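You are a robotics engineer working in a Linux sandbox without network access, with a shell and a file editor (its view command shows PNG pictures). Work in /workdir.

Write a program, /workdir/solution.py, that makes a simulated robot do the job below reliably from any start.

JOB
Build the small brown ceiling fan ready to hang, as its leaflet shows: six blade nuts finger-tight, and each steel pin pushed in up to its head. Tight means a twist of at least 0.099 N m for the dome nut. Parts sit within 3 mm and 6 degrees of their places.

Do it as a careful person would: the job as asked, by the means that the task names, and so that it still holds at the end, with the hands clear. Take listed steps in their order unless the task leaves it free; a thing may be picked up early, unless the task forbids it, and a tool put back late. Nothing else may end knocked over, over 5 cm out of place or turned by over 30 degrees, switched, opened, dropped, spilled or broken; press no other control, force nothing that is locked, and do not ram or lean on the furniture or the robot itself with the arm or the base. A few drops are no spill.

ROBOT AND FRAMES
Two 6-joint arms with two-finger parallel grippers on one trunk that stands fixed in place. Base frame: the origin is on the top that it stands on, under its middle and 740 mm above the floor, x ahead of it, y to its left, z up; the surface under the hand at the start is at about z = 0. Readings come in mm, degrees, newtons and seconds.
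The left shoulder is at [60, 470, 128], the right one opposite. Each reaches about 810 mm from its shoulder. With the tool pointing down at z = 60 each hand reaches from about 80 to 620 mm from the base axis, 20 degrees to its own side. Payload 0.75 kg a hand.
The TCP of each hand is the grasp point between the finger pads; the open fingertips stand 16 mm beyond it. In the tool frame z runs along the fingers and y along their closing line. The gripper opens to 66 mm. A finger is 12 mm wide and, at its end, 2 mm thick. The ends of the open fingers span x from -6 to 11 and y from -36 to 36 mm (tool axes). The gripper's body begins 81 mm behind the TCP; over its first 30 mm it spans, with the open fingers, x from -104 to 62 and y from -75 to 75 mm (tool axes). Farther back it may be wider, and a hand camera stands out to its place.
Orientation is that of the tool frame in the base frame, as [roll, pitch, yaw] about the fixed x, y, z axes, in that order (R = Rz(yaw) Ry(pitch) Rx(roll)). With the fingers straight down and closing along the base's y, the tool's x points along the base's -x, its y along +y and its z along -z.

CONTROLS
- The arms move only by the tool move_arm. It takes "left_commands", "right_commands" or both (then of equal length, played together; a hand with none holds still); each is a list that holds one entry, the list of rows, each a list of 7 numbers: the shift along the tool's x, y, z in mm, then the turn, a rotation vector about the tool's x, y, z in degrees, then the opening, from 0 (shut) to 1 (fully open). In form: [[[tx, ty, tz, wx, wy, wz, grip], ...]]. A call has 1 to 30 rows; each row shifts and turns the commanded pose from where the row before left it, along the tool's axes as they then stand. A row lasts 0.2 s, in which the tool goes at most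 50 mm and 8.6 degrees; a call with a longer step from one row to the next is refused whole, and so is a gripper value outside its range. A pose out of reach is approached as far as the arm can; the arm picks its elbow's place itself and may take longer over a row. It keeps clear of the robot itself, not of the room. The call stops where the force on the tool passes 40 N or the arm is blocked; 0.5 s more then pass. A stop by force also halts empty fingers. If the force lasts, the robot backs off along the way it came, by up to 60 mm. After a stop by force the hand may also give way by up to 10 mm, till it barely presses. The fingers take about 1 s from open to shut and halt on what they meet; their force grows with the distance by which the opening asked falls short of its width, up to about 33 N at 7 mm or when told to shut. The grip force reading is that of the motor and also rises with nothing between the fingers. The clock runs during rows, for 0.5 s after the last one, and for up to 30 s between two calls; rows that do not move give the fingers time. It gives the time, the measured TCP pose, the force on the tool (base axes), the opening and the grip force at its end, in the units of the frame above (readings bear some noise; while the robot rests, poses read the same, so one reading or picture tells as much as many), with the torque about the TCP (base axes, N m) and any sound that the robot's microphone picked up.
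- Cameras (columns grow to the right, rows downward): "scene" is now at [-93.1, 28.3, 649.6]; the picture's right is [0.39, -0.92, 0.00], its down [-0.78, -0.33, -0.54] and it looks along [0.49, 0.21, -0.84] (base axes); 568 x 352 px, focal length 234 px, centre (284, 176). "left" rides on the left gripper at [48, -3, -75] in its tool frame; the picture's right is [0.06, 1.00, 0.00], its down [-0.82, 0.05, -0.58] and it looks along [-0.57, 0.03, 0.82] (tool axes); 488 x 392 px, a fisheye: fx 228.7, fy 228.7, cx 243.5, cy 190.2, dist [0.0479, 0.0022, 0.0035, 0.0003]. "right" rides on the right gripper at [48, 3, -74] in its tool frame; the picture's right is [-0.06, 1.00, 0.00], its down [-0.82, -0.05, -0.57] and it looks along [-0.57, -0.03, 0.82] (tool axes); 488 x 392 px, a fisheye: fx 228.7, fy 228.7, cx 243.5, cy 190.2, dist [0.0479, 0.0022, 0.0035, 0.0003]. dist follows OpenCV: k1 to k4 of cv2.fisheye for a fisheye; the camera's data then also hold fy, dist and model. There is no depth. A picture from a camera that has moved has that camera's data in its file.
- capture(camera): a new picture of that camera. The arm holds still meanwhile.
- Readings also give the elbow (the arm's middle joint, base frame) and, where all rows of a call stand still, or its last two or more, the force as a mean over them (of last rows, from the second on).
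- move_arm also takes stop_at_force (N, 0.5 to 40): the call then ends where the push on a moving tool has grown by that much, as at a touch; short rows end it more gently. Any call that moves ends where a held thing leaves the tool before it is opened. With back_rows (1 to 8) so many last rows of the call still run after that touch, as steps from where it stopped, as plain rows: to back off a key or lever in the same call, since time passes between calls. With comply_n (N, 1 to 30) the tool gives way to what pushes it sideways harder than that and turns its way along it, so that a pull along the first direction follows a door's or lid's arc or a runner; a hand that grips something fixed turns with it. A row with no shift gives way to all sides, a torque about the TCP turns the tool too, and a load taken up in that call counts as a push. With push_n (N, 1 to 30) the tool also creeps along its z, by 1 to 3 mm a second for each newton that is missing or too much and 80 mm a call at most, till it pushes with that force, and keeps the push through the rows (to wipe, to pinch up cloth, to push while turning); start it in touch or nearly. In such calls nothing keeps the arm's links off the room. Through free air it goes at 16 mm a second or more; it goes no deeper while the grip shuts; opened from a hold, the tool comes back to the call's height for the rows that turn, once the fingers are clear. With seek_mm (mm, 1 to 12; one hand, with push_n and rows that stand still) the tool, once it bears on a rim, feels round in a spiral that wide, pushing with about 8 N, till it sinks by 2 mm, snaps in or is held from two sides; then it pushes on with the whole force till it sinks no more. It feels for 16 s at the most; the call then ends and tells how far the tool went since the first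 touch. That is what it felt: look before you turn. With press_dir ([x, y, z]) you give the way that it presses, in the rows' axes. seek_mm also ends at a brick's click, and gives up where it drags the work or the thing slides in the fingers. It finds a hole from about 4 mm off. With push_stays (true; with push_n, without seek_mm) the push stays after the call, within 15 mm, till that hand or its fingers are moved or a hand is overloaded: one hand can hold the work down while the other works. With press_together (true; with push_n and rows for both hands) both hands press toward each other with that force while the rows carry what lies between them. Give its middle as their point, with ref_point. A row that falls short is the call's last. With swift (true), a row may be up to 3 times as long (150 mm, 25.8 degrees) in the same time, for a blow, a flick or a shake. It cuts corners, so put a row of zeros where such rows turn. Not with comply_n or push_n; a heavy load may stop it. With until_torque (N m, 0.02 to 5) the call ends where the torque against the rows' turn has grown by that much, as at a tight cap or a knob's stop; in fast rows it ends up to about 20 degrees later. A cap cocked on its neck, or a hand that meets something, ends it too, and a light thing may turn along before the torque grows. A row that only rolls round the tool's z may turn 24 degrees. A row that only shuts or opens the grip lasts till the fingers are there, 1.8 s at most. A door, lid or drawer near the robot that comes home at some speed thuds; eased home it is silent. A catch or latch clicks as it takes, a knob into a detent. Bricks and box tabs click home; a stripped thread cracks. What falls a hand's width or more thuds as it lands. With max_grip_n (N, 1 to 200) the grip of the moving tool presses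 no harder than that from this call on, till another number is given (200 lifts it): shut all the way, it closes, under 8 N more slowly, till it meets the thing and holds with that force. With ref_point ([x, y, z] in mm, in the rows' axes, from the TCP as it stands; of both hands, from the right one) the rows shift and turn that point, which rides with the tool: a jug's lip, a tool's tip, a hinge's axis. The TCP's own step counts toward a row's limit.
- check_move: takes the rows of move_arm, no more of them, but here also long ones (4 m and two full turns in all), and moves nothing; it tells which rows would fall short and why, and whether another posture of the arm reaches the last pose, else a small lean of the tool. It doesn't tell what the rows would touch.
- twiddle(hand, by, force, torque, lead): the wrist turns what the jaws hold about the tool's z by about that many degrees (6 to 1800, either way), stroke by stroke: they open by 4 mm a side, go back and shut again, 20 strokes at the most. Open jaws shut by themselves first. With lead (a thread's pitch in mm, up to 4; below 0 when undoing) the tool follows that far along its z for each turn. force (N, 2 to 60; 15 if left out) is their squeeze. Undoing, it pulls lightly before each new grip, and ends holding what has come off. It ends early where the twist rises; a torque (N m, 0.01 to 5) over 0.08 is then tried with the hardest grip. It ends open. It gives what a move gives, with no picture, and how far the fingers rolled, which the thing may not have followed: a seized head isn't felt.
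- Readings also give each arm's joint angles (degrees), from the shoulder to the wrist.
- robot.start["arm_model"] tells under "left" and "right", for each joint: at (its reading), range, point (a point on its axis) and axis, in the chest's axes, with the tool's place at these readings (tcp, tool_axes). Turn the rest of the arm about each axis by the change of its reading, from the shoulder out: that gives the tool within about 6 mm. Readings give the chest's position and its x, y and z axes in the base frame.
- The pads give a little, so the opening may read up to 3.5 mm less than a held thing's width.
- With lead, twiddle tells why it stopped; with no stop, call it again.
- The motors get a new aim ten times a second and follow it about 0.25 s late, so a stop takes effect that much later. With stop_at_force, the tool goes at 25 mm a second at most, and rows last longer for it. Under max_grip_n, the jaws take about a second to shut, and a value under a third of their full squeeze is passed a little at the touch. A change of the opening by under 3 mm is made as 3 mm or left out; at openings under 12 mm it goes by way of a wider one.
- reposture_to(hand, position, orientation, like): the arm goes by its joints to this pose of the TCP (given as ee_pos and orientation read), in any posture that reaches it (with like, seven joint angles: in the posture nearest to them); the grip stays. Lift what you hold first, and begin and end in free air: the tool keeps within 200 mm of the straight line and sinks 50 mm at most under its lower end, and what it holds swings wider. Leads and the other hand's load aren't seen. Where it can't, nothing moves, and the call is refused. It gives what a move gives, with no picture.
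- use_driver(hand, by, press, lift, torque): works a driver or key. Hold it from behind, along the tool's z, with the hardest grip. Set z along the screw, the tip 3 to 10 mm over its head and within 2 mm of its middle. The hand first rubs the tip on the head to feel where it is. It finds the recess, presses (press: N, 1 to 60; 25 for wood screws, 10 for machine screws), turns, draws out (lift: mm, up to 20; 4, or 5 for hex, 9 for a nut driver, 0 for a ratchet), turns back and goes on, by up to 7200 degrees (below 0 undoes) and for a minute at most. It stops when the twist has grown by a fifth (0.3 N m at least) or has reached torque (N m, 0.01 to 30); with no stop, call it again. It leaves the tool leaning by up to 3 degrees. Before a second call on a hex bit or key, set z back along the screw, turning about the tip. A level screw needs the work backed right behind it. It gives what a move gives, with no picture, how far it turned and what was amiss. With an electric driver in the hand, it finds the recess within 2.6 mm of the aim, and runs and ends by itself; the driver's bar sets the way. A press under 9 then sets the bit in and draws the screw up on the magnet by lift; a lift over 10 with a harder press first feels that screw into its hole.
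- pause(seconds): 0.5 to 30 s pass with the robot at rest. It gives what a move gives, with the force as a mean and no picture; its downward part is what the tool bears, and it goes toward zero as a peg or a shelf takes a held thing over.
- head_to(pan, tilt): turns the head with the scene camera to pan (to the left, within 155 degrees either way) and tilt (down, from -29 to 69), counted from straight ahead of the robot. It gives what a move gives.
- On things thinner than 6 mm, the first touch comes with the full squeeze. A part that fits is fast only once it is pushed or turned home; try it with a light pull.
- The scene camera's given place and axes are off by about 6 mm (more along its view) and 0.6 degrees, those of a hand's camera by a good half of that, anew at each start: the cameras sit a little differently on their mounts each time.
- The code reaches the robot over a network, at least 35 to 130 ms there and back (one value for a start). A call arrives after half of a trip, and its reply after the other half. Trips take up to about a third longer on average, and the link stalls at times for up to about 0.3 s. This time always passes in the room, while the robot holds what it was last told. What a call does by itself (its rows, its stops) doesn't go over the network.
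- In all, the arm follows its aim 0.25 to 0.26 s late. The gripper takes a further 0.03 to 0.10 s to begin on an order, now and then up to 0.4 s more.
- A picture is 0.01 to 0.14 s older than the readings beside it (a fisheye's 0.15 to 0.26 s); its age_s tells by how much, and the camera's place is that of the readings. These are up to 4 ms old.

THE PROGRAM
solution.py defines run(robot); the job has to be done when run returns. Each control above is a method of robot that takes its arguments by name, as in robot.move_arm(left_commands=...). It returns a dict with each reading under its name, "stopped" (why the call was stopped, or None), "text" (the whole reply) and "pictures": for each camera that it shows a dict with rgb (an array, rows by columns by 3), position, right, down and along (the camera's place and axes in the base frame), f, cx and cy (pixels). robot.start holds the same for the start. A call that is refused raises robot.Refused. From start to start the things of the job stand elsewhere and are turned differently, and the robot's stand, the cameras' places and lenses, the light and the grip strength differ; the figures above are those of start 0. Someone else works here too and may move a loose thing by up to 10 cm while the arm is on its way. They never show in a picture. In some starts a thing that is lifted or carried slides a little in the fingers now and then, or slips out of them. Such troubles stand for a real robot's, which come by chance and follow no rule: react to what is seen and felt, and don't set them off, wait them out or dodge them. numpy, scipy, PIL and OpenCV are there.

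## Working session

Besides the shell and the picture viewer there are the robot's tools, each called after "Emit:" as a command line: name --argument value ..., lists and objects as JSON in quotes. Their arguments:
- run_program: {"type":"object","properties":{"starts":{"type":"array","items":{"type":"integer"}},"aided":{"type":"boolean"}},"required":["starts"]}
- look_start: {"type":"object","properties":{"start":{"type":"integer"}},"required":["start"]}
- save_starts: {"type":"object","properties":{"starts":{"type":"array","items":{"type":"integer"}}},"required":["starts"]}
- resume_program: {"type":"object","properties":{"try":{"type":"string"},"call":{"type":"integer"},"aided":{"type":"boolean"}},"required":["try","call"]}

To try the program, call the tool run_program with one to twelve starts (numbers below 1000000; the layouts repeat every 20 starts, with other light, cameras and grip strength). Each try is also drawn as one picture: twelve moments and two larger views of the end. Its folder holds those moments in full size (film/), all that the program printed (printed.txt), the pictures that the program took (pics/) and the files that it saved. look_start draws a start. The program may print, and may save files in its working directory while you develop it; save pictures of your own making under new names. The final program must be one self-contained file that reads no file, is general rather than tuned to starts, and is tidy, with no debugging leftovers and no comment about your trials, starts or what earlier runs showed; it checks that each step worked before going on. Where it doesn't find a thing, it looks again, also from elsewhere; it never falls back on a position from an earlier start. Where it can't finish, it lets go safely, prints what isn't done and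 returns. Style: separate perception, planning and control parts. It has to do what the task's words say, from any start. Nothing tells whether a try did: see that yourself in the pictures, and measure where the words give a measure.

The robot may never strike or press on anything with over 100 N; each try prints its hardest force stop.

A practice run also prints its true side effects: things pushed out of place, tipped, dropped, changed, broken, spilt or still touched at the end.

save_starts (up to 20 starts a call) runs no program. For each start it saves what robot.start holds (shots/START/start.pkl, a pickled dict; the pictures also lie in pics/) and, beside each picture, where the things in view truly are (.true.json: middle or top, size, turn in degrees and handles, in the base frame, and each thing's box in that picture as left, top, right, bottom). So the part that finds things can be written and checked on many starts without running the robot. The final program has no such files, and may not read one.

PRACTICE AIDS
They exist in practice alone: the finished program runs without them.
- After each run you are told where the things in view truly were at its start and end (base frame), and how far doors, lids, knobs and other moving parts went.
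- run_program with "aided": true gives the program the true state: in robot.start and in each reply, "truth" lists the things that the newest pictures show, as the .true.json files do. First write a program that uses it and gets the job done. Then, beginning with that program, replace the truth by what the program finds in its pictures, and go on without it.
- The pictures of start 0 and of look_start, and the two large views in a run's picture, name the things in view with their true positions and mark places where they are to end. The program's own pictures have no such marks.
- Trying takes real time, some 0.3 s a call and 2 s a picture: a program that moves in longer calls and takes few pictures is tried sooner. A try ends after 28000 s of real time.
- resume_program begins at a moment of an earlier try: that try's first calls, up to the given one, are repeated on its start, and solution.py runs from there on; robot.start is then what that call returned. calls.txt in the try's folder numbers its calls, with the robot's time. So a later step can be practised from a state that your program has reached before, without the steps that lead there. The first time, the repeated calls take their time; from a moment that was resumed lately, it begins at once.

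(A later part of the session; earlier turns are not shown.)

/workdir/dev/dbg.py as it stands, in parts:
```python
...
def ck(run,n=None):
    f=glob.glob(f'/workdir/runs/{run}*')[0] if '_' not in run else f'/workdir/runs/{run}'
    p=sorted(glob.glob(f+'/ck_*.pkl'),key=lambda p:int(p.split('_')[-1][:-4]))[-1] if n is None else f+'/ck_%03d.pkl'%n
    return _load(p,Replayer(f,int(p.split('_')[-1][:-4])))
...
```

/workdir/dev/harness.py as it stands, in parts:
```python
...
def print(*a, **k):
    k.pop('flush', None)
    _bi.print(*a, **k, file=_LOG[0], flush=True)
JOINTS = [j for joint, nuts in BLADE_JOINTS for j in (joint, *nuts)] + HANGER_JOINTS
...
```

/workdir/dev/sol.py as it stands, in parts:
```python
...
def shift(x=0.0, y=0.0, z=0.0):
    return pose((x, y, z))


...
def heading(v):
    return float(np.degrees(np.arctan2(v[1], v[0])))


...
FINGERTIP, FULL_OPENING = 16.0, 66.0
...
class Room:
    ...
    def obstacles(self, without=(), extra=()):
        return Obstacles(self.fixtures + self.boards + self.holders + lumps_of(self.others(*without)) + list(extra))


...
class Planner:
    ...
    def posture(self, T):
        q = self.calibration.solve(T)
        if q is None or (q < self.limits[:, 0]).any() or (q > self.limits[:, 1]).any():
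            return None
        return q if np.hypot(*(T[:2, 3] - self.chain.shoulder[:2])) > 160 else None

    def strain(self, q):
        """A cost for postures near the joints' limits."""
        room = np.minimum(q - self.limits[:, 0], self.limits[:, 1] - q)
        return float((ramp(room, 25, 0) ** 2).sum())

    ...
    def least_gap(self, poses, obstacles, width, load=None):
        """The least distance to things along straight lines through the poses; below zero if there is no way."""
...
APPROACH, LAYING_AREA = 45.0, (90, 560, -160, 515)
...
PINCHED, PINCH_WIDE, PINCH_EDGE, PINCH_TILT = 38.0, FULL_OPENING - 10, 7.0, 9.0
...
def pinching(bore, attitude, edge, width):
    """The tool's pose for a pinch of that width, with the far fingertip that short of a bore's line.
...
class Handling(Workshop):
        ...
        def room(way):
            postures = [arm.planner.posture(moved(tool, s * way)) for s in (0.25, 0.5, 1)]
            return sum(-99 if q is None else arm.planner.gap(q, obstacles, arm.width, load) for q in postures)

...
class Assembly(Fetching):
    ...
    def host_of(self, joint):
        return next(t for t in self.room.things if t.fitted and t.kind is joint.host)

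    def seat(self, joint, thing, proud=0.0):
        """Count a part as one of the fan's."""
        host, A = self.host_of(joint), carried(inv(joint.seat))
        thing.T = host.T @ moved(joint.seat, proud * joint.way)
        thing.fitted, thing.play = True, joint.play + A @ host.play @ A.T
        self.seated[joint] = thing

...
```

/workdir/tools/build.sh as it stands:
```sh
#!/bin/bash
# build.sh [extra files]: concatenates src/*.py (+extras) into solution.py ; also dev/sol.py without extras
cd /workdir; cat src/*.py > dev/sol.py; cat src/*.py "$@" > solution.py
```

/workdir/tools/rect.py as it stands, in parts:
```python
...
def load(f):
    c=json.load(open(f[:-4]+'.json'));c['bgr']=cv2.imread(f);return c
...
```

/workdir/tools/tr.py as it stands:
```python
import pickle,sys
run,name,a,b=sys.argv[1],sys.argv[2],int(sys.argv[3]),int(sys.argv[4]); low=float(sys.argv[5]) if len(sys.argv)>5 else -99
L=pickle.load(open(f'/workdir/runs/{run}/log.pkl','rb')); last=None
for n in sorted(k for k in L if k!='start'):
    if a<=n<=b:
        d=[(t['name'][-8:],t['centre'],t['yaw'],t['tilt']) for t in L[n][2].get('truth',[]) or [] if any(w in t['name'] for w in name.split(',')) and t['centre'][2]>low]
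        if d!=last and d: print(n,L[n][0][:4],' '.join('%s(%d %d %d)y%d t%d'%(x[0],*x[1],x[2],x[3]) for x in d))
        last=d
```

```bash
cd /workdir && cat dev/dbg.py | head -40; ls runs/031_start38/*.pkl; export OPENBLAS_NUM_THREADS=1; tools/build.sh dev/harness.py dev/x_full.py; cat > /tmp/t.py <<'EOF'
exec(open('dev/dbg.py').read())
for n,j in ((229,15),(320,17),(501,15),(76,10)):
    job=ck('031_start38',n); arm=job.left; joint=JOINTS[j]; host=job.host_of(joint)
    bore=host.T@shift(z=joint.seat[2,3]); obstacles=job.room.obstacles([job.seated.get(joint)]); planner=arm.planner
    print(n,j,bore[:3,3],heading(bore[:3,0]))
    for attitude in [(y,l) for y in (0,180) for l in (0,10,-10,20,-20,35,-35)]:
        tools = [pinching(bore, attitude, PINCH_EDGE + back, PINCH_WIDE) for back in (0, APPROACH, 25)]
        qs=[planner.posture(t) for t in tools]
        if qs[0] is None: print('  ',attitude,'no'); continue
        gap = planner.least_gap(tools[:1], obstacles, FULL_OPENING), planner.least_gap([pinching(bore, attitude, PINCH_EDGE, PINCHED)], obstacles, PINCHED + 18), planner.least_gap([pinching(bore, attitude, PINCH_EDGE, PINCHED)], obstacles, PINCHED+2)
        print('  ',attitude,np.round(gap,1),[None if q is None else round(planner.strain(q),2) for q in qs],qs[0].round())
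EOF
python /tmp/t.py
```

```text
import sys,pickle,time,glob,json,os;sys.path[:0]=['/workdir/dev']
exec(compile(''.join(open(f).read() for f in sorted(glob.glob('/workdir/src/*.py'))),'/workdir/dev/sol.py','exec'))
open('/workdir/dev/sol.py','w').write(''.join(open(f).read() for f in sorted(glob.glob('/workdir/src/*.py'))))
np.set_printoptions(precision=2,suppress=True,linewidth=200)
NOB=np.zeros((0,3,3))
def draw(view,items=(),s=2,size=None,centre=None,mask=False,text=''):
    H,W=view.rgb.shape[:2];g=-1 if view.dist is not None else 1
    m=view.size/2 if centre is None else view.project(np.array(centre,float));w,h=(W,H) if size is None else (size,size)
    A=np.array([[g*s,0,s*w/2-g*s*m[0]],[0,g*s,s*h/2-g*s*m[1]]],float);src=view.rgb[...,::-1].copy()
    if mask: src[cv2.morphologyEx(view.free,cv2.MORPH_GRADIENT,np.ones((2,2)))>0]=(255,0,255)
    im=cv2.warpAffine(src,A,(int(w*s),int(h*s)),flags=cv2.INTER_CUBIC)
    for it in items:
        o=Outline(view,it[0],it[1],it[3] if len(it)>3 else NOB,2000)
        for p in view.project(apply(it[1],o.local))@A[:,:2].T+A[:,2]: cv2.circle(im,tuple(p.round().astype(int)),0,it[2] if len(it)>2 else (0,255,0),-1)
    cv2.putText(im,str(text),(3,14),0,.45,(0,255,255));return im
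def sheet(ims,cols,out='/workdir/view/a.png'):
    h=max(i.shape[0] for i in ims);w=max(i.shape[1] for i in ims);M=np.zeros((h*-(-len(ims)//cols),w*cols,3),np.uint8)
    for k,i in enumerate(ims): M[k//cols*h:k//cols*h+i.shape[0],k%cols*w:k%cols*w+i.shape[1]]=i
    cv2.imwrite(out,M)
def start(s): return pickle.load(open(f'/workdir/shots/{s}/start.pkl','rb'))
def readpose(r,side): return pose(r[side+'_ee_pos'],Rotation.from_euler('xyz',r[side+'_orientation'],degrees=True).as_matrix())
exec(open('/workdir/dev/harness.py').read())
def ck(run,n=None):
    f=glob.glob(f'/workdir/runs/{run}*')[0] if '_' not in run else f'/workdir/runs/{run}'
    p=sorted(glob.glob(f+'/ck_*.pkl'),key=lambda p:int(p.split('_')[-1][:-4]))[-1] if n is None else f+'/ck_%03d.pkl'%n
    return _load(p,Replayer(f,int(p.split('_')[-1][:-4])))
def views_of(run,job,upto=None):
    R=Replayer(f'/workdir/runs/{run}'); out=[]
    last=dict(R.start)
    for n in R.log:
        if n!='start': last.update({k:v for k,v in R.log[n][2].items() if 'joint' in k or 'width' in k})
        if n!='start' and R.log[n][0]=='capture' and (upto is None or n<=upto):
            r=R.reply(n); side=R.log[n][1]['camera']
            if side=='scene': continue
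            arm=getattr(job,side); pic=r['pictures'][side]; q=arm.chain.solve(given_pose(pic)@inv(arm.calibration.given_mount),arm.chain.angles(last[side+'_joint angles']))
            v=arm.view_of(pic,q,last[side+'_gripper_width']); v.n=n; v.truth=r.get('truth'); v.tool=arm.calibration.tool(q); out.append(v)
    return out
def true_things(run):
    R=Replayer(f'/workdir/runs/{run}'); T={}
    for n in R.log:
runs/031_start38/ck_041.pkl
runs/031_start38/ck_076.pkl
runs/031_start38/ck_121.pkl
runs/031_start38/ck_149.pkl
runs/031_start38/ck_175.pkl
runs/031_start38/ck_201.pkl
runs/031_start38/ck_229.pkl
runs/031_start38/ck_288.pkl
runs/031_start38/ck_320.pkl
runs/031_start38/ck_501.pkl
runs/031_start38/ck_514.pkl
runs/031_start38/follow.pkl
runs/031_start38/log.pkl
229 15 [334.48 153.56 287.  ] 0.5464040015436045
   (0, 0) [ 0.3  3.6 -3.7] [0.03, 0.37, 0.16] [-44.   8.  65.  -8.  99. -43.]
   (0, 10) [ 0.3  3.6 -3.7] [0.0, 0.04, 0.0] [-48.   2.  73.   0.  90. -45.]
   (0, -10) [ 0.   3.6 -3.7] [0.29, None, 0.65] [-41.  14.  58. -15. 108. -43.]
   (0, 20) [ 0.3  3.6 -3.7] [0.0, 0.0, 0.0] [-53.  -3.  81.   9.  81. -49.]
   (0, -20) [ 0.3  3.6 -3.7] [0.78, None, None] [-37.  20.  50. -23. 117. -46.]
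   (0, 35) [ 0.3  3.6 -3. ] [0.0, 0.0, 0.0] [-60.  -9.  92.  25.  70. -58.]
   (0, -35) no
   (180, 0) [ 0.3  3.6 -3.7] [0.02, 0.33, 0.14] [-45.   7.  67.  -7.  99. 136.]
   (180, 10) [ 0.3  3.6 -3.7] [0.27, None, 0.6] [-41.  13.  59. -15. 108. 136.]
   (180, -10) [ 0.   3.6 -3.7] [0.0, 0.03, 0.0] [-49.   1.  75.   1.  90. 134.]
   (180, 20) [ 0.3  3.6 -3.7] [0.75, None, None] [-38.  19.  52. -23. 117. 134.]
   (180, -20) [ 0.3  3.6 -3.7] [0.0, 0.0, 0.0] [-54.  -4.  83.  10.  81. 130.]
   (180, 35) no
   (180, -35) [ 0.9  3.7 -1.8] [0.0, 0.0, 0.0] [-62. -10.  94.  26.  70. 120.]
320 17 [334.29 152.82 322.  ] 0.32331762287814503
   (0, 0) [3.6 7.2 0. ] [0.26, None, 0.69] [-44.  11.  54.  -8. 108. -44.]
   (0, 10) [3.6 7.2 0. ] [0.01, 0.32, 0.12] [-48.   5.  63.   0.  98. -45.]
   (0, -10) [ 3.4  7.  -0.2] [0.84, None, None] [-41.  18.  44. -16. 117. -46.]
   (0, 20) [ 3.2  6.8 -0.3] [0.0, 0.02, 0.0] [-53.  -1.  72.   9.  89. -47.]
   (0, -20) no
   (0, 35) [ 3.2  6.4 -0.3] [0.0, 0.0, 0.0] [-60.  -8.  84.  24.  76. -55.]
   (0, -35) no
   (180, 0) [3.6 7.2 0. ] [0.23, None, 0.58] [-45.  10.  56.  -8. 107. 135.]
   (180, 10) [3.6 7.2 0. ] [0.76, None, None] [-41.  16.  47. -16. 117. 133.]
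   (180, -10) [ 3.4  7.  -0.2] [0.01, 0.27, 0.1] [-49.   3.  65.   1.  97. 134.]
   (180, 20) no
   (180, -20) [ 3.1  6.6 -0.3] [0.0, 0.01, 0.0] [-54.  -2.  74.  10.  88. 132.]
   (180, 35) no
   (180, -35) [ 3.1  6.4 -0.3] [0.0, 0.0, 0.0] [-62.  -8.  86.  25.  76. 124.]
501 15 [334.12 153.74 287.  ] 0.5216832584280598
   (0, 0) [-1.9 -2.5 -3.7] [0.03, 0.37, 0.16] [-44.   8.  65.  -8.  99. -43.]
   (0, 10) [-0.7 -0.3 -3.7] [0.0, 0.04, 0.0] [-48.   2.  73.   0.  90. -45.]
   (0, -10) [-2.6 -3.  -3.7] [0.29, None, 0.64] [-41.  14.  58. -15. 108. -43.]
   (0, 20) [-2.3 -2.3 -3.7] [0.0, 0.0, 0.0] [-53.  -3.  81.   9.  81. -49.]
   (0, -20) [-1.6  0.8 -3.7] [0.78, None, None] [-37.  20.  50. -23. 117. -46.]
   (0, 35) [ 0.3  2.6 -3. ] [0.0, 0.0, 0.0] [-60.  -9.  92.  25.  70. -58.]
   (0, -35) no
   (180, 0) [-1.9 -2.5 -3.7] [0.02, 0.33, 0.14] [-45.   6.  67.  -7.  99. 136.]
   (180, 10) [-0.7 -0.3 -3.7] [0.26, None, 0.6] [-41.  12.  60. -15. 108. 136.]
   (180, -10) [-2.6 -3.  -3.7] [0.0, 0.03, 0.0] [-49.   1.  75.   1.  90. 134.]
   (180, 20) [-2.3 -2.3 -3.7] [0.75, None, None] [-38.  19.  52. -23. 117. 134.]
   (180, -20) [-1.6  0.8 -3.7] [0.0, 0.0, 0.0] [-54.  -4.  83.  10.  81. 130.]
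   (180, 35) no
   (180, -35) [ 0.9  3.7 -1.8] [0.0, 0.0, 0.0] [-62. -10.  94.  26.  70. 120.]
76 10 [334.09 152.71 125.  ] 0.3378181951498153
   (0, 0) [-15.8 -12.2 -12.2] [0.0, 0.0, 0.0] [-44.   8.  97.  -8.  68. -39.]
   (0, 10) [-14.4 -15.  -15. ] [0.0, 0.0, 0.0] [-48.   3. 104.   1.  59. -46.]
   (0, -10) [-10. -14. -14.] [0.0, 0.0, 0.0] [-41.  13.  91. -15.  77. -36.]
   (0, 20) [ -6.2 -14.4 -14.4] [0.0, 0.0, 0.0] [-53.  -1. 110.  12.  51. -55.]
   (0, -20) [ -6.7 -15.1 -15.1] [0.0, 0.0, 0.0] [-38.  18.  84. -20.  87. -34.]
   (0, 35) [ -4.7 -13.  -13. ] [0.0, 0.0, 0.0] [-61.  -4. 119.  36.  43. -77.]
   (0, -35) [-3.5 -3.8 -3.8] [0.04, 0.32, 0.16] [-34.  28.  75. -28. 100. -34.]
   (180, 0) [-12.5  -9.9 -10.3] [0.0, 0.0, 0.0] [-45.   6.  99.  -8.  68. 140.]
   (180, 10) [-10.4 -14.4 -14.4] [0.0, 0.0, 0.0] [-41.  11.  92. -15.  77. 143.]
   (180, -10) [-10. -14. -14.] [0.0, 0.0, 0.0] [-49.   2. 105.   1.  59. 133.]
   (180, 20) [ -6.4 -14.9 -14.9] [0.0, 0.0, 0.0] [-38.  17.  86. -20.  86. 146.]
   (180, -20) [ -6.7 -15.1 -15.1] [0.0, 0.0, 0.0] [-54.  -1. 111.  13.  51. 123.]
   (180, 35) [ -6.4 -13.7 -13.7] [0.04, 0.31, 0.15] [-35.  26.  77. -28. 100. 146.]
   (180, -35) [-3.5 -4.1 -4.1] [0.0, 0.0, 0.0] [-62.  -4. 120.  37.  43. 101.]
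```

```bash
cd /workdir && cat src/f_planning.py; sed -n '/^def pointing/,/^def /p' src/a_geometry.py; grep -n "pinch" runs/031_start3[89]/log.txt runs/031_start43/log.txt | cut -c1-100
```

```text
# ======================================================================================
# Planning: free space and ways through it
# ======================================================================================

class Trouble(Exception):
    """A step cannot go on as it was planned."""


class Obstacles:
    """Convex lumps at their places, over the table."""

    def __init__(self, placed):
        self.planes = [lump.planes @ inv(T) for lump, T in placed]
        self.middles = np.array([apply(T, lump.middle) for lump, T in placed])
        self.radii = np.array([lump.radius for lump, _ in placed])

    def gap(self, points, margins, limit=30.0, table=True):
        """The least distance of the points, less their margins, to anything; at most limit."""
        least = min(limit, (points[:, 2] - margins).min()) if table else limit
        near = cdist(points, self.middles) - self.radii - margins[:, None] < least
        for k in np.nonzero(near.any(0))[0]:
            planes, chosen = self.planes[k], near[:, k]
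            least = min(least, ((points[chosen] @ planes[:, :3].T + planes[:, 3]).max(1) - margins[chosen]).min())
        return least

    def gap_to(self, thing):
        points = apply(thing.T, thing.kind.skin)
        return self.gap(points, np.zeros(len(points)), 500.0, table=False)


class Room:
    """All that is known to stand on the table."""

    def __init__(self, shoulders):
        self.things, self.holders, self.boards = [], [], []
        self.fixtures = [(Lump(drum((55, 0), (55, 110)), 100), np.eye(4)),
                         (Lump(drum((40, 110), (40, 700)), 100), np.eye(4))]
        for x, y, _ in shoulders:
            self.fixtures += [(Lump(drum((108, 0), (108, 25), (70, 60)), 100), shift(x, y)),
                              (Lump(drum((75, 0), (75, 170)), 100), shift(x, y))]

    def loose(self, kind=None):
        return [t for t in self.things if not t.fitted and kind in (None, t.kind)]

    def others(self, *things):
        return [t for t in self.things if t not in things]

    def obstacles(self, without=(), extra=()):
        return Obstacles(self.fixtures + self.boards + self.holders + lumps_of(self.others(*without)) + list(extra))


def finger_skin():
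    corners = finger_corners(0, 1)
    return np.vstack([Lump(np.vstack([a, b]), spacing).skin
                      for a, b, spacing in zip(corners, corners[1:], (3.5, 6, 8, 10, 10))])


FINGER_SKIN = finger_skin()
BODY_SKIN = np.vstack([Lump(points, 14).skin for points in HAND_BODY])


def hand_skin(width):
    """Points on the hand, and margins for them that grow with their distance from the fingertips."""
    finger = FINGER_SKIN + (0, width / 2, 0)
    points = np.vstack([finger, finger * (1, -1, 1), BODY_SKIN])
    return points, 0.6 + 0.045 * (FINGERTIP - points[:, 2])


class Planner:
    """Postures and routes of one arm."""

    REACH = np.array([7.5, 7.5, 6.0, 3.5, 3.5, 3.0])

    def __init__(self, calibration):
        self.calibration, self.chain = calibration, calibration.chain
        self.limits = self.chain.limits + (6, -6)
        self.limits[2], self.limits[4, 0] = (24, 150), 14
        self.random = np.random.default_rng(0)

    def posture(self, T):
        q = self.calibration.solve(T)
        if q is None or (q < self.limits[:, 0]).any() or (q > self.limits[:, 1]).any():
            return None
        return q if np.hypot(*(T[:2, 3] - self.chain.shoulder[:2])) > 160 else None

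    def strain(self, q):
        """A cost for postures near the joints' limits."""
        room = np.minimum(q - self.limits[:, 0], self.limits[:, 1] - q)
        return float((ramp(room, 25, 0) ** 2).sum())

    def gap(self, q, obstacles, width, load=None, table=True):
        """Free distance round the arm; load holds the points of what it carries, in the tool's axes."""
        frames = self.calibration.frames(q)
        shoulder, elbow, wrist = (frames[k][:3, 3] for k in (1, 2, 4))
        links = np.vstack([np.linspace(shoulder, elbow, 7)[4:], np.linspace(elbow, wrist, 9)])
        points, margins = hand_skin(width)
        if load is not None:
            points, margins = np.vstack([points, load]), np.r_[margins, np.zeros(len(load))]
        points, margins = np.vstack([apply(frames[-1], points), links]), np.r_[margins, np.full(len(links), 52)]
        return obstacles.gap(points, margins, table=table)

    def least_gap(self, poses, obstacles, width, load=None):
        """The least distance to things along straight lines through the poses; below zero if there is no way."""
        least, last = 30.0, None
        for A, B in zip(poses, poses[1:] or poses):
            for s in np.linspace(0, 1, int(distance(A, B) / 12) + 2):
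                q = self.posture(blend(A, B, s))
                if q is None or last is not None and np.abs(q - last).max() > 25:
                    return -99.0
                least, last = min(least, self.gap(q, obstacles, width, load, table=False)), q
                if least < 0:
                    return least
        return least

    def length(self, a, b):
        return np.linalg.norm((a - b) * self.REACH, axis=-1)

    def route(self, start, goal, obstacles, width, load=None, margin=16.0, widening=0.12):
        """Postures between which the arm can go straight in its joints."""
        ends = [(q, self.gap(q, obstacles, width, load) - 1) for q in (start, goal)]

        def free(a, b):
            n = int(self.length(a, b) / 12) + 2
            for k in self.random.permutation(n):
                q = a + (b - a) * k / (n - 1)
                needed = min([margin] + [gap + widening * self.length(q, end) for end, gap in ends])
                if self.gap(q, obstacles, width, load) < needed:
                    return False
            return True

        if free(start, goal):
            return [start, goal]
        trees = [[[start]], [[goal]]]
        for tree in trees:
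            tool = self.calibration.tool(tree[0][0])
            for way in (EZ, -tool[:3, 2], unit(EZ - tool[:3, 2])):
                q = self.posture(moved(tool, 70 * way))
                if q is not None and free(tree[0][0], q):
                    tree.append(tree[0] + [q])
        for first, last in itertools.product(*trees):
            if free(first[-1], last[-1]):
                return shortened(first + last[::-1], free)
        for k in range(400):
            tree, other = trees[k % 2], trees[1 - k % 2]
            scatter = min(0.4 + k / 60, 2.5) * np.array([14, 12, 14, 14, 16, 25])
            q = start + (goal - start) * self.random.random() + scatter * (self.random.normal(size=6) - np.eye(6)[1])
            q = np.clip(q, self.limits[:, 0], self.limits[:, 1])
            branch = min(tree, key=lambda path: self.length(path[-1], q))
            q = branch[-1] + (q - branch[-1]) * min(1.0, 300 / (self.length(branch[-1], q) + 1e-9))
            if self.posture(self.calibration.tool(q)) is None or not free(branch[-1], q):
                continue
            tree.append(branch + [q])
            meet = min(other, key=lambda path: self.length(path[-1], q))
            if free(q, meet[-1]):
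                return shortened((tree[-1] + meet[::-1])[::-1 if k % 2 else 1], free)
        if margin > 5:
            return self.route(start, goal, obstacles, width, load, margin / 2, widening / 2)
        raise Trouble("no free way for the arm")

    def vantages(self, target, reach, attitudes, obstacles, width=FULL_OPENING, load=None):
        """Those postures with the given yaws and leans from which the camera sees a target beyond the fingers."""
        for yaw, lean in attitudes:
            tool = pose(target, pointing(yaw, lean))
            q = self.posture(tool @ pose(-self.calibration.mount()[:3, 3] - reach * (rot(-15 * EY) @ EZ)))
            if q is not None and self.gap(q, obstacles, width, load) > 15:
                yield q


def shortened(path, free):
    result, i = [path[0]], 0
    while i < len(path) - 1:
        i = next(j for j in range(len(path) - 1, i, -1) if j == i + 1 or free(path[i], path[j]))
        result.append(path[i])
    return result
def pointing(yaw=0.0, lean=0.0):
    """Tool attitude: fingers down, then leaning forward along the heading yaw."""
    return rot(yaw * EZ) @ rot(-lean * EY) @ np.diag([-1.0, 1.0, -1.0])


class Mesh:
    """A shape as triangles (to hide things) and edges (to be sought in pictures).

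    An edge is a row of: two ends, the normals of its two faces, its kind and its paint.
    """

    SMOOTH, CREASE, MARK = 0, 1, 2

    def __init__(self, triangles=None, edges=None):
        self.triangles = np.zeros((0, 3, 3)) if triangles is None else triangles
        self.edges = np.zeros((0, 14)) if edges is None else edges

    def __add__(self, other):
        return Mesh(np.vstack([self.triangles, other.triangles]), np.vstack([self.edges, other.edges]))

    def at(self, T):
        e = self.edges
        R = T[:3, :3]
        edges = np.c_[apply(T, e[:, :3]), apply(T, e[:, 3:6]), e[:, 6:9] @ R.T, e[:, 9:12] @ R.T, e[:, 12:]]
        return Mesh(apply(T, self.triangles), edges)

    def plain(self):
        """The same shape, only hiding things."""
        return Mesh(self.triangles)

    def keep(self, test):
        """The same shape with only those edges whose middles pass the test."""
        return Mesh(self.triangles, self.edges[test((self.edges[:, :3] + self.edges[:, 3:6]) / 2)])

    @staticmethod
    def solid(points, faces, paint):
        triangles = points[faces]
        normals = unit(np.cross(triangles[:, 1] - triangles[:, 0], triangles[:, 2] - triangles[:, 0]))
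        sides = {}
        for k, face in enumerate(faces):
            for i in range(3):
                sides.setdefault(tuple(sorted((face[i], face[i - 1]))), []).append(k)
        index = np.array([[*ends, *pair] for ends, pair in sides.items() if len(pair) == 2])
        a, b, m, n = points[index[:, 0]], points[index[:, 1]], normals[index[:, 2]], normals[index[:, 3]]
        bend = (m * n).sum(1)
        edges = np.c_[a, b, m, n, bend < 0.8, np.full(len(a), paint)]
        return Mesh(triangles, edges[(bend < 0.9999) & (np.linalg.norm(a - b, axis=1) > 0.05)])


def lathe(profile, paint, sides=32):
runs/031_start38/log.txt:86:> pinch  180.00 -45.00 7.00  @110
runs/031_start38/log.txt:89:< pinch 36.90
runs/031_start38/log.txt:284:> pinch  180.00 -45.00 7.00  @261
runs/031_start38/log.txt:287:< pinch 31.60
runs/031_start38/log.txt:294:> pinch  180.00 -45.00 5.00  @276
runs/031_start38/log.txt:297:< pinch 37.20
runs/031_start38/log.txt:558:> pinch  180.00 -35.00 7.00  @475
runs/031_start38/log.txt:561:< pinch 31.60
runs/031_start38/log.txt:567:> pinch  180.00 -35.00 5.00  @489
runs/031_start38/log.txt:570:< pinch 37.80
runs/031_start38/log.txt:583:> pinch  180.00 -45.00 7.00  @503
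runs/031_start38/log.txt:586:< pinch 37.20
runs/031_start39/log.txt:83:> pinch  180.00 -45.00 7.00  @110
runs/031_start39/log.txt:86:< pinch 37.40
runs/031_start39/log.txt:281:> pinch  180.00 -45.00 7.00  @262
runs/031_start39/log.txt:284:< pinch 37.10
runs/031_start39/log.txt:397:> pinch  180.00 -35.00 7.00  @362
runs/031_start39/log.txt:400:< pinch 37.80
runs/031_start39/log.txt:414:> pinch  180.00 -45.00 7.00  @380
runs/031_start39/log.txt:417:< pinch 31.70
runs/031_start39/log.txt:423:> pinch  180.00 -45.00 5.00  @398
runs/031_start39/log.txt:426:< pinch 37.10
runs/031_start39/log.txt:446:> pinch  180.00 -35.00 7.00  @415
runs/031_start39/log.txt:449:< pinch 38.10
runs/031_start43/log.txt:92:> pinch  180.00 -45.00 7.00  @139
runs/031_start43/log.txt:95:< pinch 37.30
runs/031_start43/log.txt:355:> pinch  180.00 -45.00 7.00  @345
runs/031_start43/log.txt:358:< pinch 37.40
runs/031_start43/log.txt:461:> pinch  180.00 -35.00 7.00  @453
runs/031_start43/log.txt:464:< pinch 37.40
runs/031_start43/log.txt:477:> pinch  180.00 -45.00 7.00  @469
runs/031_start43/log.txt:480:< pinch 28.10
runs/031_start43/log.txt:486:> pinch  180.00 -45.00 5.00  @484
runs/031_start43/log.txt:489:< pinch 36.90
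```

```bash
cd /workdir && cat > tools/pm.py <<'EOF'
import pickle,sys,re
for run in sys.argv[1:]:
    L=pickle.load(open(f'/workdir/runs/{run}/log.pkl','rb')); lines=open(f'/workdir/runs/{run}/log.txt').read().split('\n')
    for i,l in enumerate(lines):
        m=re.match(r'> measure (pin|reel|shackle|rod)#(\d+).*@(\d+)',l)
        if m:
            z={'10':125,'15':286,'17':321,'16':321,'14':303,'9':205}[m[2]]; n=int(m[3])
            T=[(t['centre'],t['yaw']) for t in L[n][2].get('truth',[]) if m[1] in t['name'] and abs(t['centre'][2]-z)<8]
            res=[x for x in lines[i+1:i+5] if x.startswith('< measure')]
            fits=[x.split('moved')[0].strip() for x in lines[i+1:i+3] if ' measure' in x and '#' in x]
            print(run[-2:],m[1],m[2],n,res[:1],T,fits)
EOF
python tools/pm.py 031_start38 031_start39 031_start43; for s in 38 39 43; do python tools/tr.py 031_start$s pin 0 600 270 | grep "(33[0-9] 1[45][0-9] 28" | awk '{print $1,$5,$6,$7}' | sed 's/)y.*//' | awk '{k=$2" "$3; if(k!=l) printf "%s:%s ",$1,$2; l=k}'; echo; done
```

```text
38 rod 9 76 ['< measure [-0.06 -0.06 -0.19 -0.26  0.05  1.19]'] [([335.0, 150.0, 205.0], -90.0)] ['#76 measure s0.90 n380 c0.48']
38 pin 10 110 ['< measure [  0.1    0.15 -15.71  -3.29   0.33  -0.01]'] [([335.0, 165.0, 124.0], 14.0)] ['#110 measure s0.99 n86 c0.86']
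38 shackle 14 229 ['< measure [-0.12 -0.34  0.37 -0.51  0.05 -1.71]'] [([335.0, 150.0, 303.0], -90.0)] ['#229 measure s0.77 n358 c0.46', '#229 measure+far s0.77 n358 c0.46']
38 pin 15 261 ['< measure [ -0.16   0.   -13.31  -0.49  -1.18   0.  ]'] [([335.0, 163.0, 286.0], 94.0)] ['#261 measure s0.98 n80 c0.95']
38 pin 15 276 ['< measure [-0.53 -0.14 -2.92 -0.34  0.34 -0.  ]'] [([335.0, 153.0, 285.0], 170.0)] ['#276 measure s0.52 n78 c-0.13', '#276 measure+far s0.91 n67 c0.83']
38 reel 16 320 ['< measure [-0.8  -0.52  0.72 -0.79 -0.23  0.  ]'] [([335.0, 150.0, 321.0], 169.0)] ['#320 measure s0.67 n219 c0.49', '#320 measure+far s0.64 n216 c0.50']
38 pin 17 475 ['< measure [ -1.75  -0.64 -14.82  -2.39   3.    -0.01]'] [([336.0, 165.0, 320.0], 150.0)] ['#475 measure s0.97 n84 c0.84']
38 pin 17 489 ['< measure [  0.21   0.05 -13.41  -0.64  -0.02  -0.  ]'] [([337.0, 163.0, 320.0], 146.0)] ['#489 measure s1.00 n79 c0.96']
38 pin 15 503 ['< measure [-0.51 -0.32 -1.86 -0.37  1.4  -0.01]'] [([335.0, 152.0, 285.0], 170.0)] ['#503 measure s0.94 n70 c0.82']
38 pin 17 517 ['< measure [-0.83 -1.04 -0.75 -0.71 -1.31  0.  ]'] [([335.0, 150.0, 320.0], 166.0)] ['#517 measure s0.88 n62 c-0.12']
39 rod 9 79 ['< measure [-0.38 -0.07  0.01 -0.31  0.06  0.13]'] [([335.0, 150.0, 205.0], -90.0)] ['#79 measure s0.91 n376 c0.50']
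39 pin 10 110 ['< measure [ -1.08  -0.52 -14.37  -3.5    0.59  -0.03]'] [([335.0, 164.0, 124.0], 14.0)] ['#110 measure s0.95 n86 c0.95']
39 shackle 14 228 ['< measure [-0.11  0.25  0.12  0.41 -0.48 -1.15]'] [([335.0, 150.0, 303.0], 90.0)] ['#228 measure s0.81 n359 c0.56']
39 pin 15 262 ['< measure [ -0.73  -0.28 -15.44  -3.17   1.42  -0.02]'] [([335.0, 165.0, 285.0], 26.0)] ['#262 measure s0.98 n84 c0.98']
39 reel 16 317 ['< measure [-0.28 -0.74 -0.8   0.62  0.61 -0.  ]'] [([335.0, 151.0, 321.0], 1.0)] ['#317 measure s0.85 n246 c0.72']
39 pin 17 362 ['< measure [ -1.44  -0.42 -16.99  -4.01   1.84  -0.01]'] [([334.0, 166.0, 320.0], 151.0)] ['#362 measure s0.98 n87 c0.79']
39 pin 15 380 ['< measure [-0.18 -0.16 -0.65  0.92  1.62 -0.01]'] [([335.0, 150.0, 285.0], -1.0)] ['#380 measure s0.79 n57 c0.73', '#380 measure+far s0.79 n57 c0.73']
39 pin 15 398 ['< measure [-0.6  -0.34 -1.22 -0.63 -0.87 -0.01]'] [([335.0, 152.0, 285.0], -10.0)] ['#398 measure s0.96 n67 c0.69']
39 pin 17 413 ['< measure [-0.89 -0.82 -2.2   0.08 -0.33  0.  ]'] [([335.0, 152.0, 320.0], 172.0)] ['#413 measure s0.95 n66 c-0.09']
39 pin 17 415 ['< measure [-0.46 -0.1  -2.4   1.94  0.11  0.01]'] [([335.0, 152.0, 320.0], 172.0)] ['#415 measure s0.89 n66 c0.57']
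39 pin 15 429 ['< measure [-0.21 -0.29 -1.06  2.3   1.82 -0.01]'] [([335.0, 151.0, 285.0], -9.0)] ['#429 measure s0.63 n72 c0.26', '#429 measure+far s0.86 n74 c0.06']
43 rod 9 105 ['< measure [-0.52 -0.01 -0.08 -0.29 -0.03  3.5 ]'] [([335.0, 150.0, 205.0], -87.0)] ['#105 measure s0.94 n380 c0.70']
43 pin 10 139 ['< measure [ -0.35  -0.2  -13.11  -0.95   0.21  -0.  ]'] [([335.0, 163.0, 125.0], 35.0)] ['#139 measure s0.97 n71 c0.81']
43 shackle 14 299 ['< measure [-0.45  0.11  0.74  0.48 -0.04 -0.9 ]'] [([335.0, 150.0, 303.0], -90.0)] ['#299 measure s0.88 n354 c0.56']
43 pin 15 345 ['< measure [ -0.38  -0.12 -15.06  -0.69   1.09  -0.01]'] [([335.0, 165.0, 285.0], 121.0)] ['#345 measure s0.94 n73 c0.77']
43 reel 16 413 ['< measure [-0.61 -0.51 -0.91  1.42  1.82 -0.  ]'] [([335.0, 151.0, 321.0], -7.0)] ['#413 measure s0.79 n244 c0.74', '#413 measure+far s0.78 n242 c0.75']
43 pin 17 453 ['< measure [ -1.68  -0.63 -18.22  -3.5    3.52   0.01]'] [([337.0, 167.0, 320.0], 132.0)] ['#453 measure s0.97 n83 c0.81']
43 pin 15 469 ['< measure [-0.5  -0.27 -0.53  0.58  1.79 -0.  ]'] [([335.0, 150.0, 285.0], 174.0)] ['#469 measure s0.89 n53 c0.74']
43 pin 15 484 ['< measure [-0.66 -0.47 -0.75  1.03  3.35 -0.03]'] [([335.0, 150.0, 285.0], 168.0)] ['#484 measure s0.93 n48 c0.80']
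43 pin 17 501 ['< measure [-0.51 -0.84 -1.11 -1.38 -2.83  0.  ]'] [([336.0, 151.0, 320.0], 170.0)] ['#501 measure s0.92 n66 c-0.06']
268:159 269:154 270:150 272:155 273:153 283:152 284:151 285:150 286:151 287:152 312:152 314:152 338:147 341:152 348:146 351:152 361:146 364:152 373:147 375:148 376:152 386:147 389:152 400:147 403:152 414:147 416:146 417:152 424:147 426:146 427:152 434:147 437:152 441:151 442:151 443:151 444:144 447:152 456:151 457:149 458:148 460:150 461:148 462:147 463:146 465:151 466:149 467:151 468:151 470:152 471:152 483:151 485:154 486:152 494:152 497:151 499:153 500:152 510:150 511:151 513:150 
269:155 270:150 271:150 273:150 297:150 300:150 310:151 312:152 313:150 337:146 340:150 347:148 349:150 350:149 351:149 353:148 354:150 357:150 358:150 374:150 376:150 388:152 389:150 390:151 391:151 392:152 393:150 394:153 395:151 396:152 403:153 404:152 406:151 408:152 409:145 410:150 422:150 423:149 424:150 425:151 
355:159 356:155 357:150 360:150 382:150 384:151 385:150 406:151 408:152 409:150 440:149 441:149 442:149 448:150 449:150 461:150 463:149 464:148 465:150 474:151 478:151 479:152 480:154 481:150 482:150 491:150 492:150 493:150 494:149 495:150 496:151 
```

```bash
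cd /workdir && cat > tools/pi.py <<'EOF'
import pickle,sys,re
for run in sys.argv[1:]:
    L=pickle.load(open(f'/workdir/runs/{run}/log.pkl','rb')); lines=open(f'/workdir/runs/{run}/log.txt').read().split('\n')
    z=None; out=''
    for i,l in enumerate(lines):
        m=re.match(r'> align left pin#(\d+)',l)
        if m: z={'10':125,'15':286,'17':321}[m[1]]; out+='\n%s pin%s '%(run[-2:],m[1])
        elif l.startswith('> mount'): z=None
        m=re.match(r' +#(\d+) see_rocking',l)
        if m and z:
            T=[t for t in L[int(m[1])][2].get('truth',[]) if 'pin' in t['name'] and abs(t['centre'][2]-z)<9]
            H=[t for t in L[int(m[1])][2].get('truth',[]) if ('shackle' if z>200 else 'rod') in t['name']]
            if T and H: t=T[0]; out+=' %s:(%d %d %d t%d|%d %d %+d)'%(m[1],t['centre'][0]-335,t['centre'][1],t['centre'][2],t['tilt']-90,H[0]['centre'][0]-335,H[0]['centre'][1],(H[0]['yaw']+180)%180-90)
    print(out)
EOF
python tools/pi.py 031_start38 031_start39 031_start43; ls start0/pics; cat start0/pics/000_scene.json | head -30
```

```text
38 pin10  92:(1 190 125 t0|0 150 +0) 94:(2 185 124 t0|0 150 -2) 98:(0 175 124 t2|0 150 -3) 102:(0 165 125 t1|0 150 -2)
38 pin15  244:(0 190 286 t0|0 150 +0) 246:(1 180 286 t1|0 150 +0) 250:(0 170 286 t0|-1 149 +0) 254:(0 163 286 t0|0 149 +0)
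38 pin17  337:(3 189 320 t0|0 150 -11) 339:(3 180 321 t0|0 145 -11)
38 pin17  347:(3 188 320 t0|0 150 -11) 349:(4 179 320 t0|1 143 -11)
38 pin17  360:(4 187 320 t0|0 150 -11) 362:(5 179 321 t0|1 144 -11)
38 pin17  372:(1 191 320 t-1|0 150 -11) 374:(2 181 320 t-1|0 145 -11)
38 pin17  385:(3 187 321 t0|0 150 -11) 387:(4 180 320 t0|0 144 -11)
38 pin17  399:(3 188 319 t1|0 150 -11) 401:(3 181 320 t1|1 145 -11)
38 pin17  413:(3 187 320 t0|0 150 -11) 415:(4 181 319 t0|1 144 -11)
38 pin17  423:(3 189 320 t0|0 150 -11) 425:(4 181 318 t0|0 144 -11)
38 pin17  433:(4 189 321 t1|0 150 -11) 435:(5 181 320 t1|1 145 -11)
38 pin17  443:(1 186 319 t0|0 149 -11) 445:(3 178 320 t0|2 142 -11)
38 pin17  453:(2 188 321 t0|0 150 -11) 455:(2 180 321 t0|0 150 -11) 459:(1 170 321 t0|-1 146 -11) 464:(2 163 321 t4|0 144 -10) 469:(3 162 322 t4|1 149 -7)

39 pin10  92:(0 189 124 t0|0 150 +0) 94:(0 180 124 t2|0 150 +0) 98:(-1 171 125 t3|0 150 +0) 102:(0 164 124 t3|0 150 +0)
39 pin15  245:(0 192 287 t0|0 150 +0) 247:(1 182 287 t0|0 150 -1) 251:(1 172 286 t0|1 149 -1) 255:(0 164 286 t-1|0 149 -1)
39 pin17  336:(0 189 320 t0|0 150 -1) 338:(2 183 318 t0|1 146 -1)
39 pin17  346:(-1 192 320 t0|0 150 -1) 348:(-1 183 320 t0|0 147 -1) 352:(-2 173 321 t2|-2 149 +0) 356:(-1 166 320 t2|0 150 +0)

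43 pin10  121:(-2 188 124 t0|0 150 +3) 123:(-1 178 124 t1|0 150 +3) 127:(-1 169 124 t2|0 150 +3) 131:(0 163 124 t3|0 150 +2)
43 pin15  317:(-1 188 285 t0|0 150 +0) 319:(0 181 285 t1|-1 144 +1)
43 pin15  328:(0 190 286 t0|0 150 +1) 330:(0 180 286 t0|0 150 +1) 334:(1 170 285 t0|0 150 +0) 338:(0 164 286 t0|0 150 -1)
43 pin17  437:(1 194 322 t1|0 150 -7) 439:(2 182 321 t1|0 150 -7) 443:(2 173 322 t1|0 149 -7) 447:(4 165 322 t1|1 148 -7)
000_left.json
000_left.png
000_right.json
000_right.png
000_scene.json
000_scene.png
{"position": [-93.1, 28.3, 649.6], "right": [0.3895, -0.921, 0.0], "down": [-0.7769, -0.3286, -0.5371], "along": [0.4946, 0.2092, -0.8435], "f": 234.0, "cx": 284.0, "cy": 176.0, "age_s": 0.029}
```

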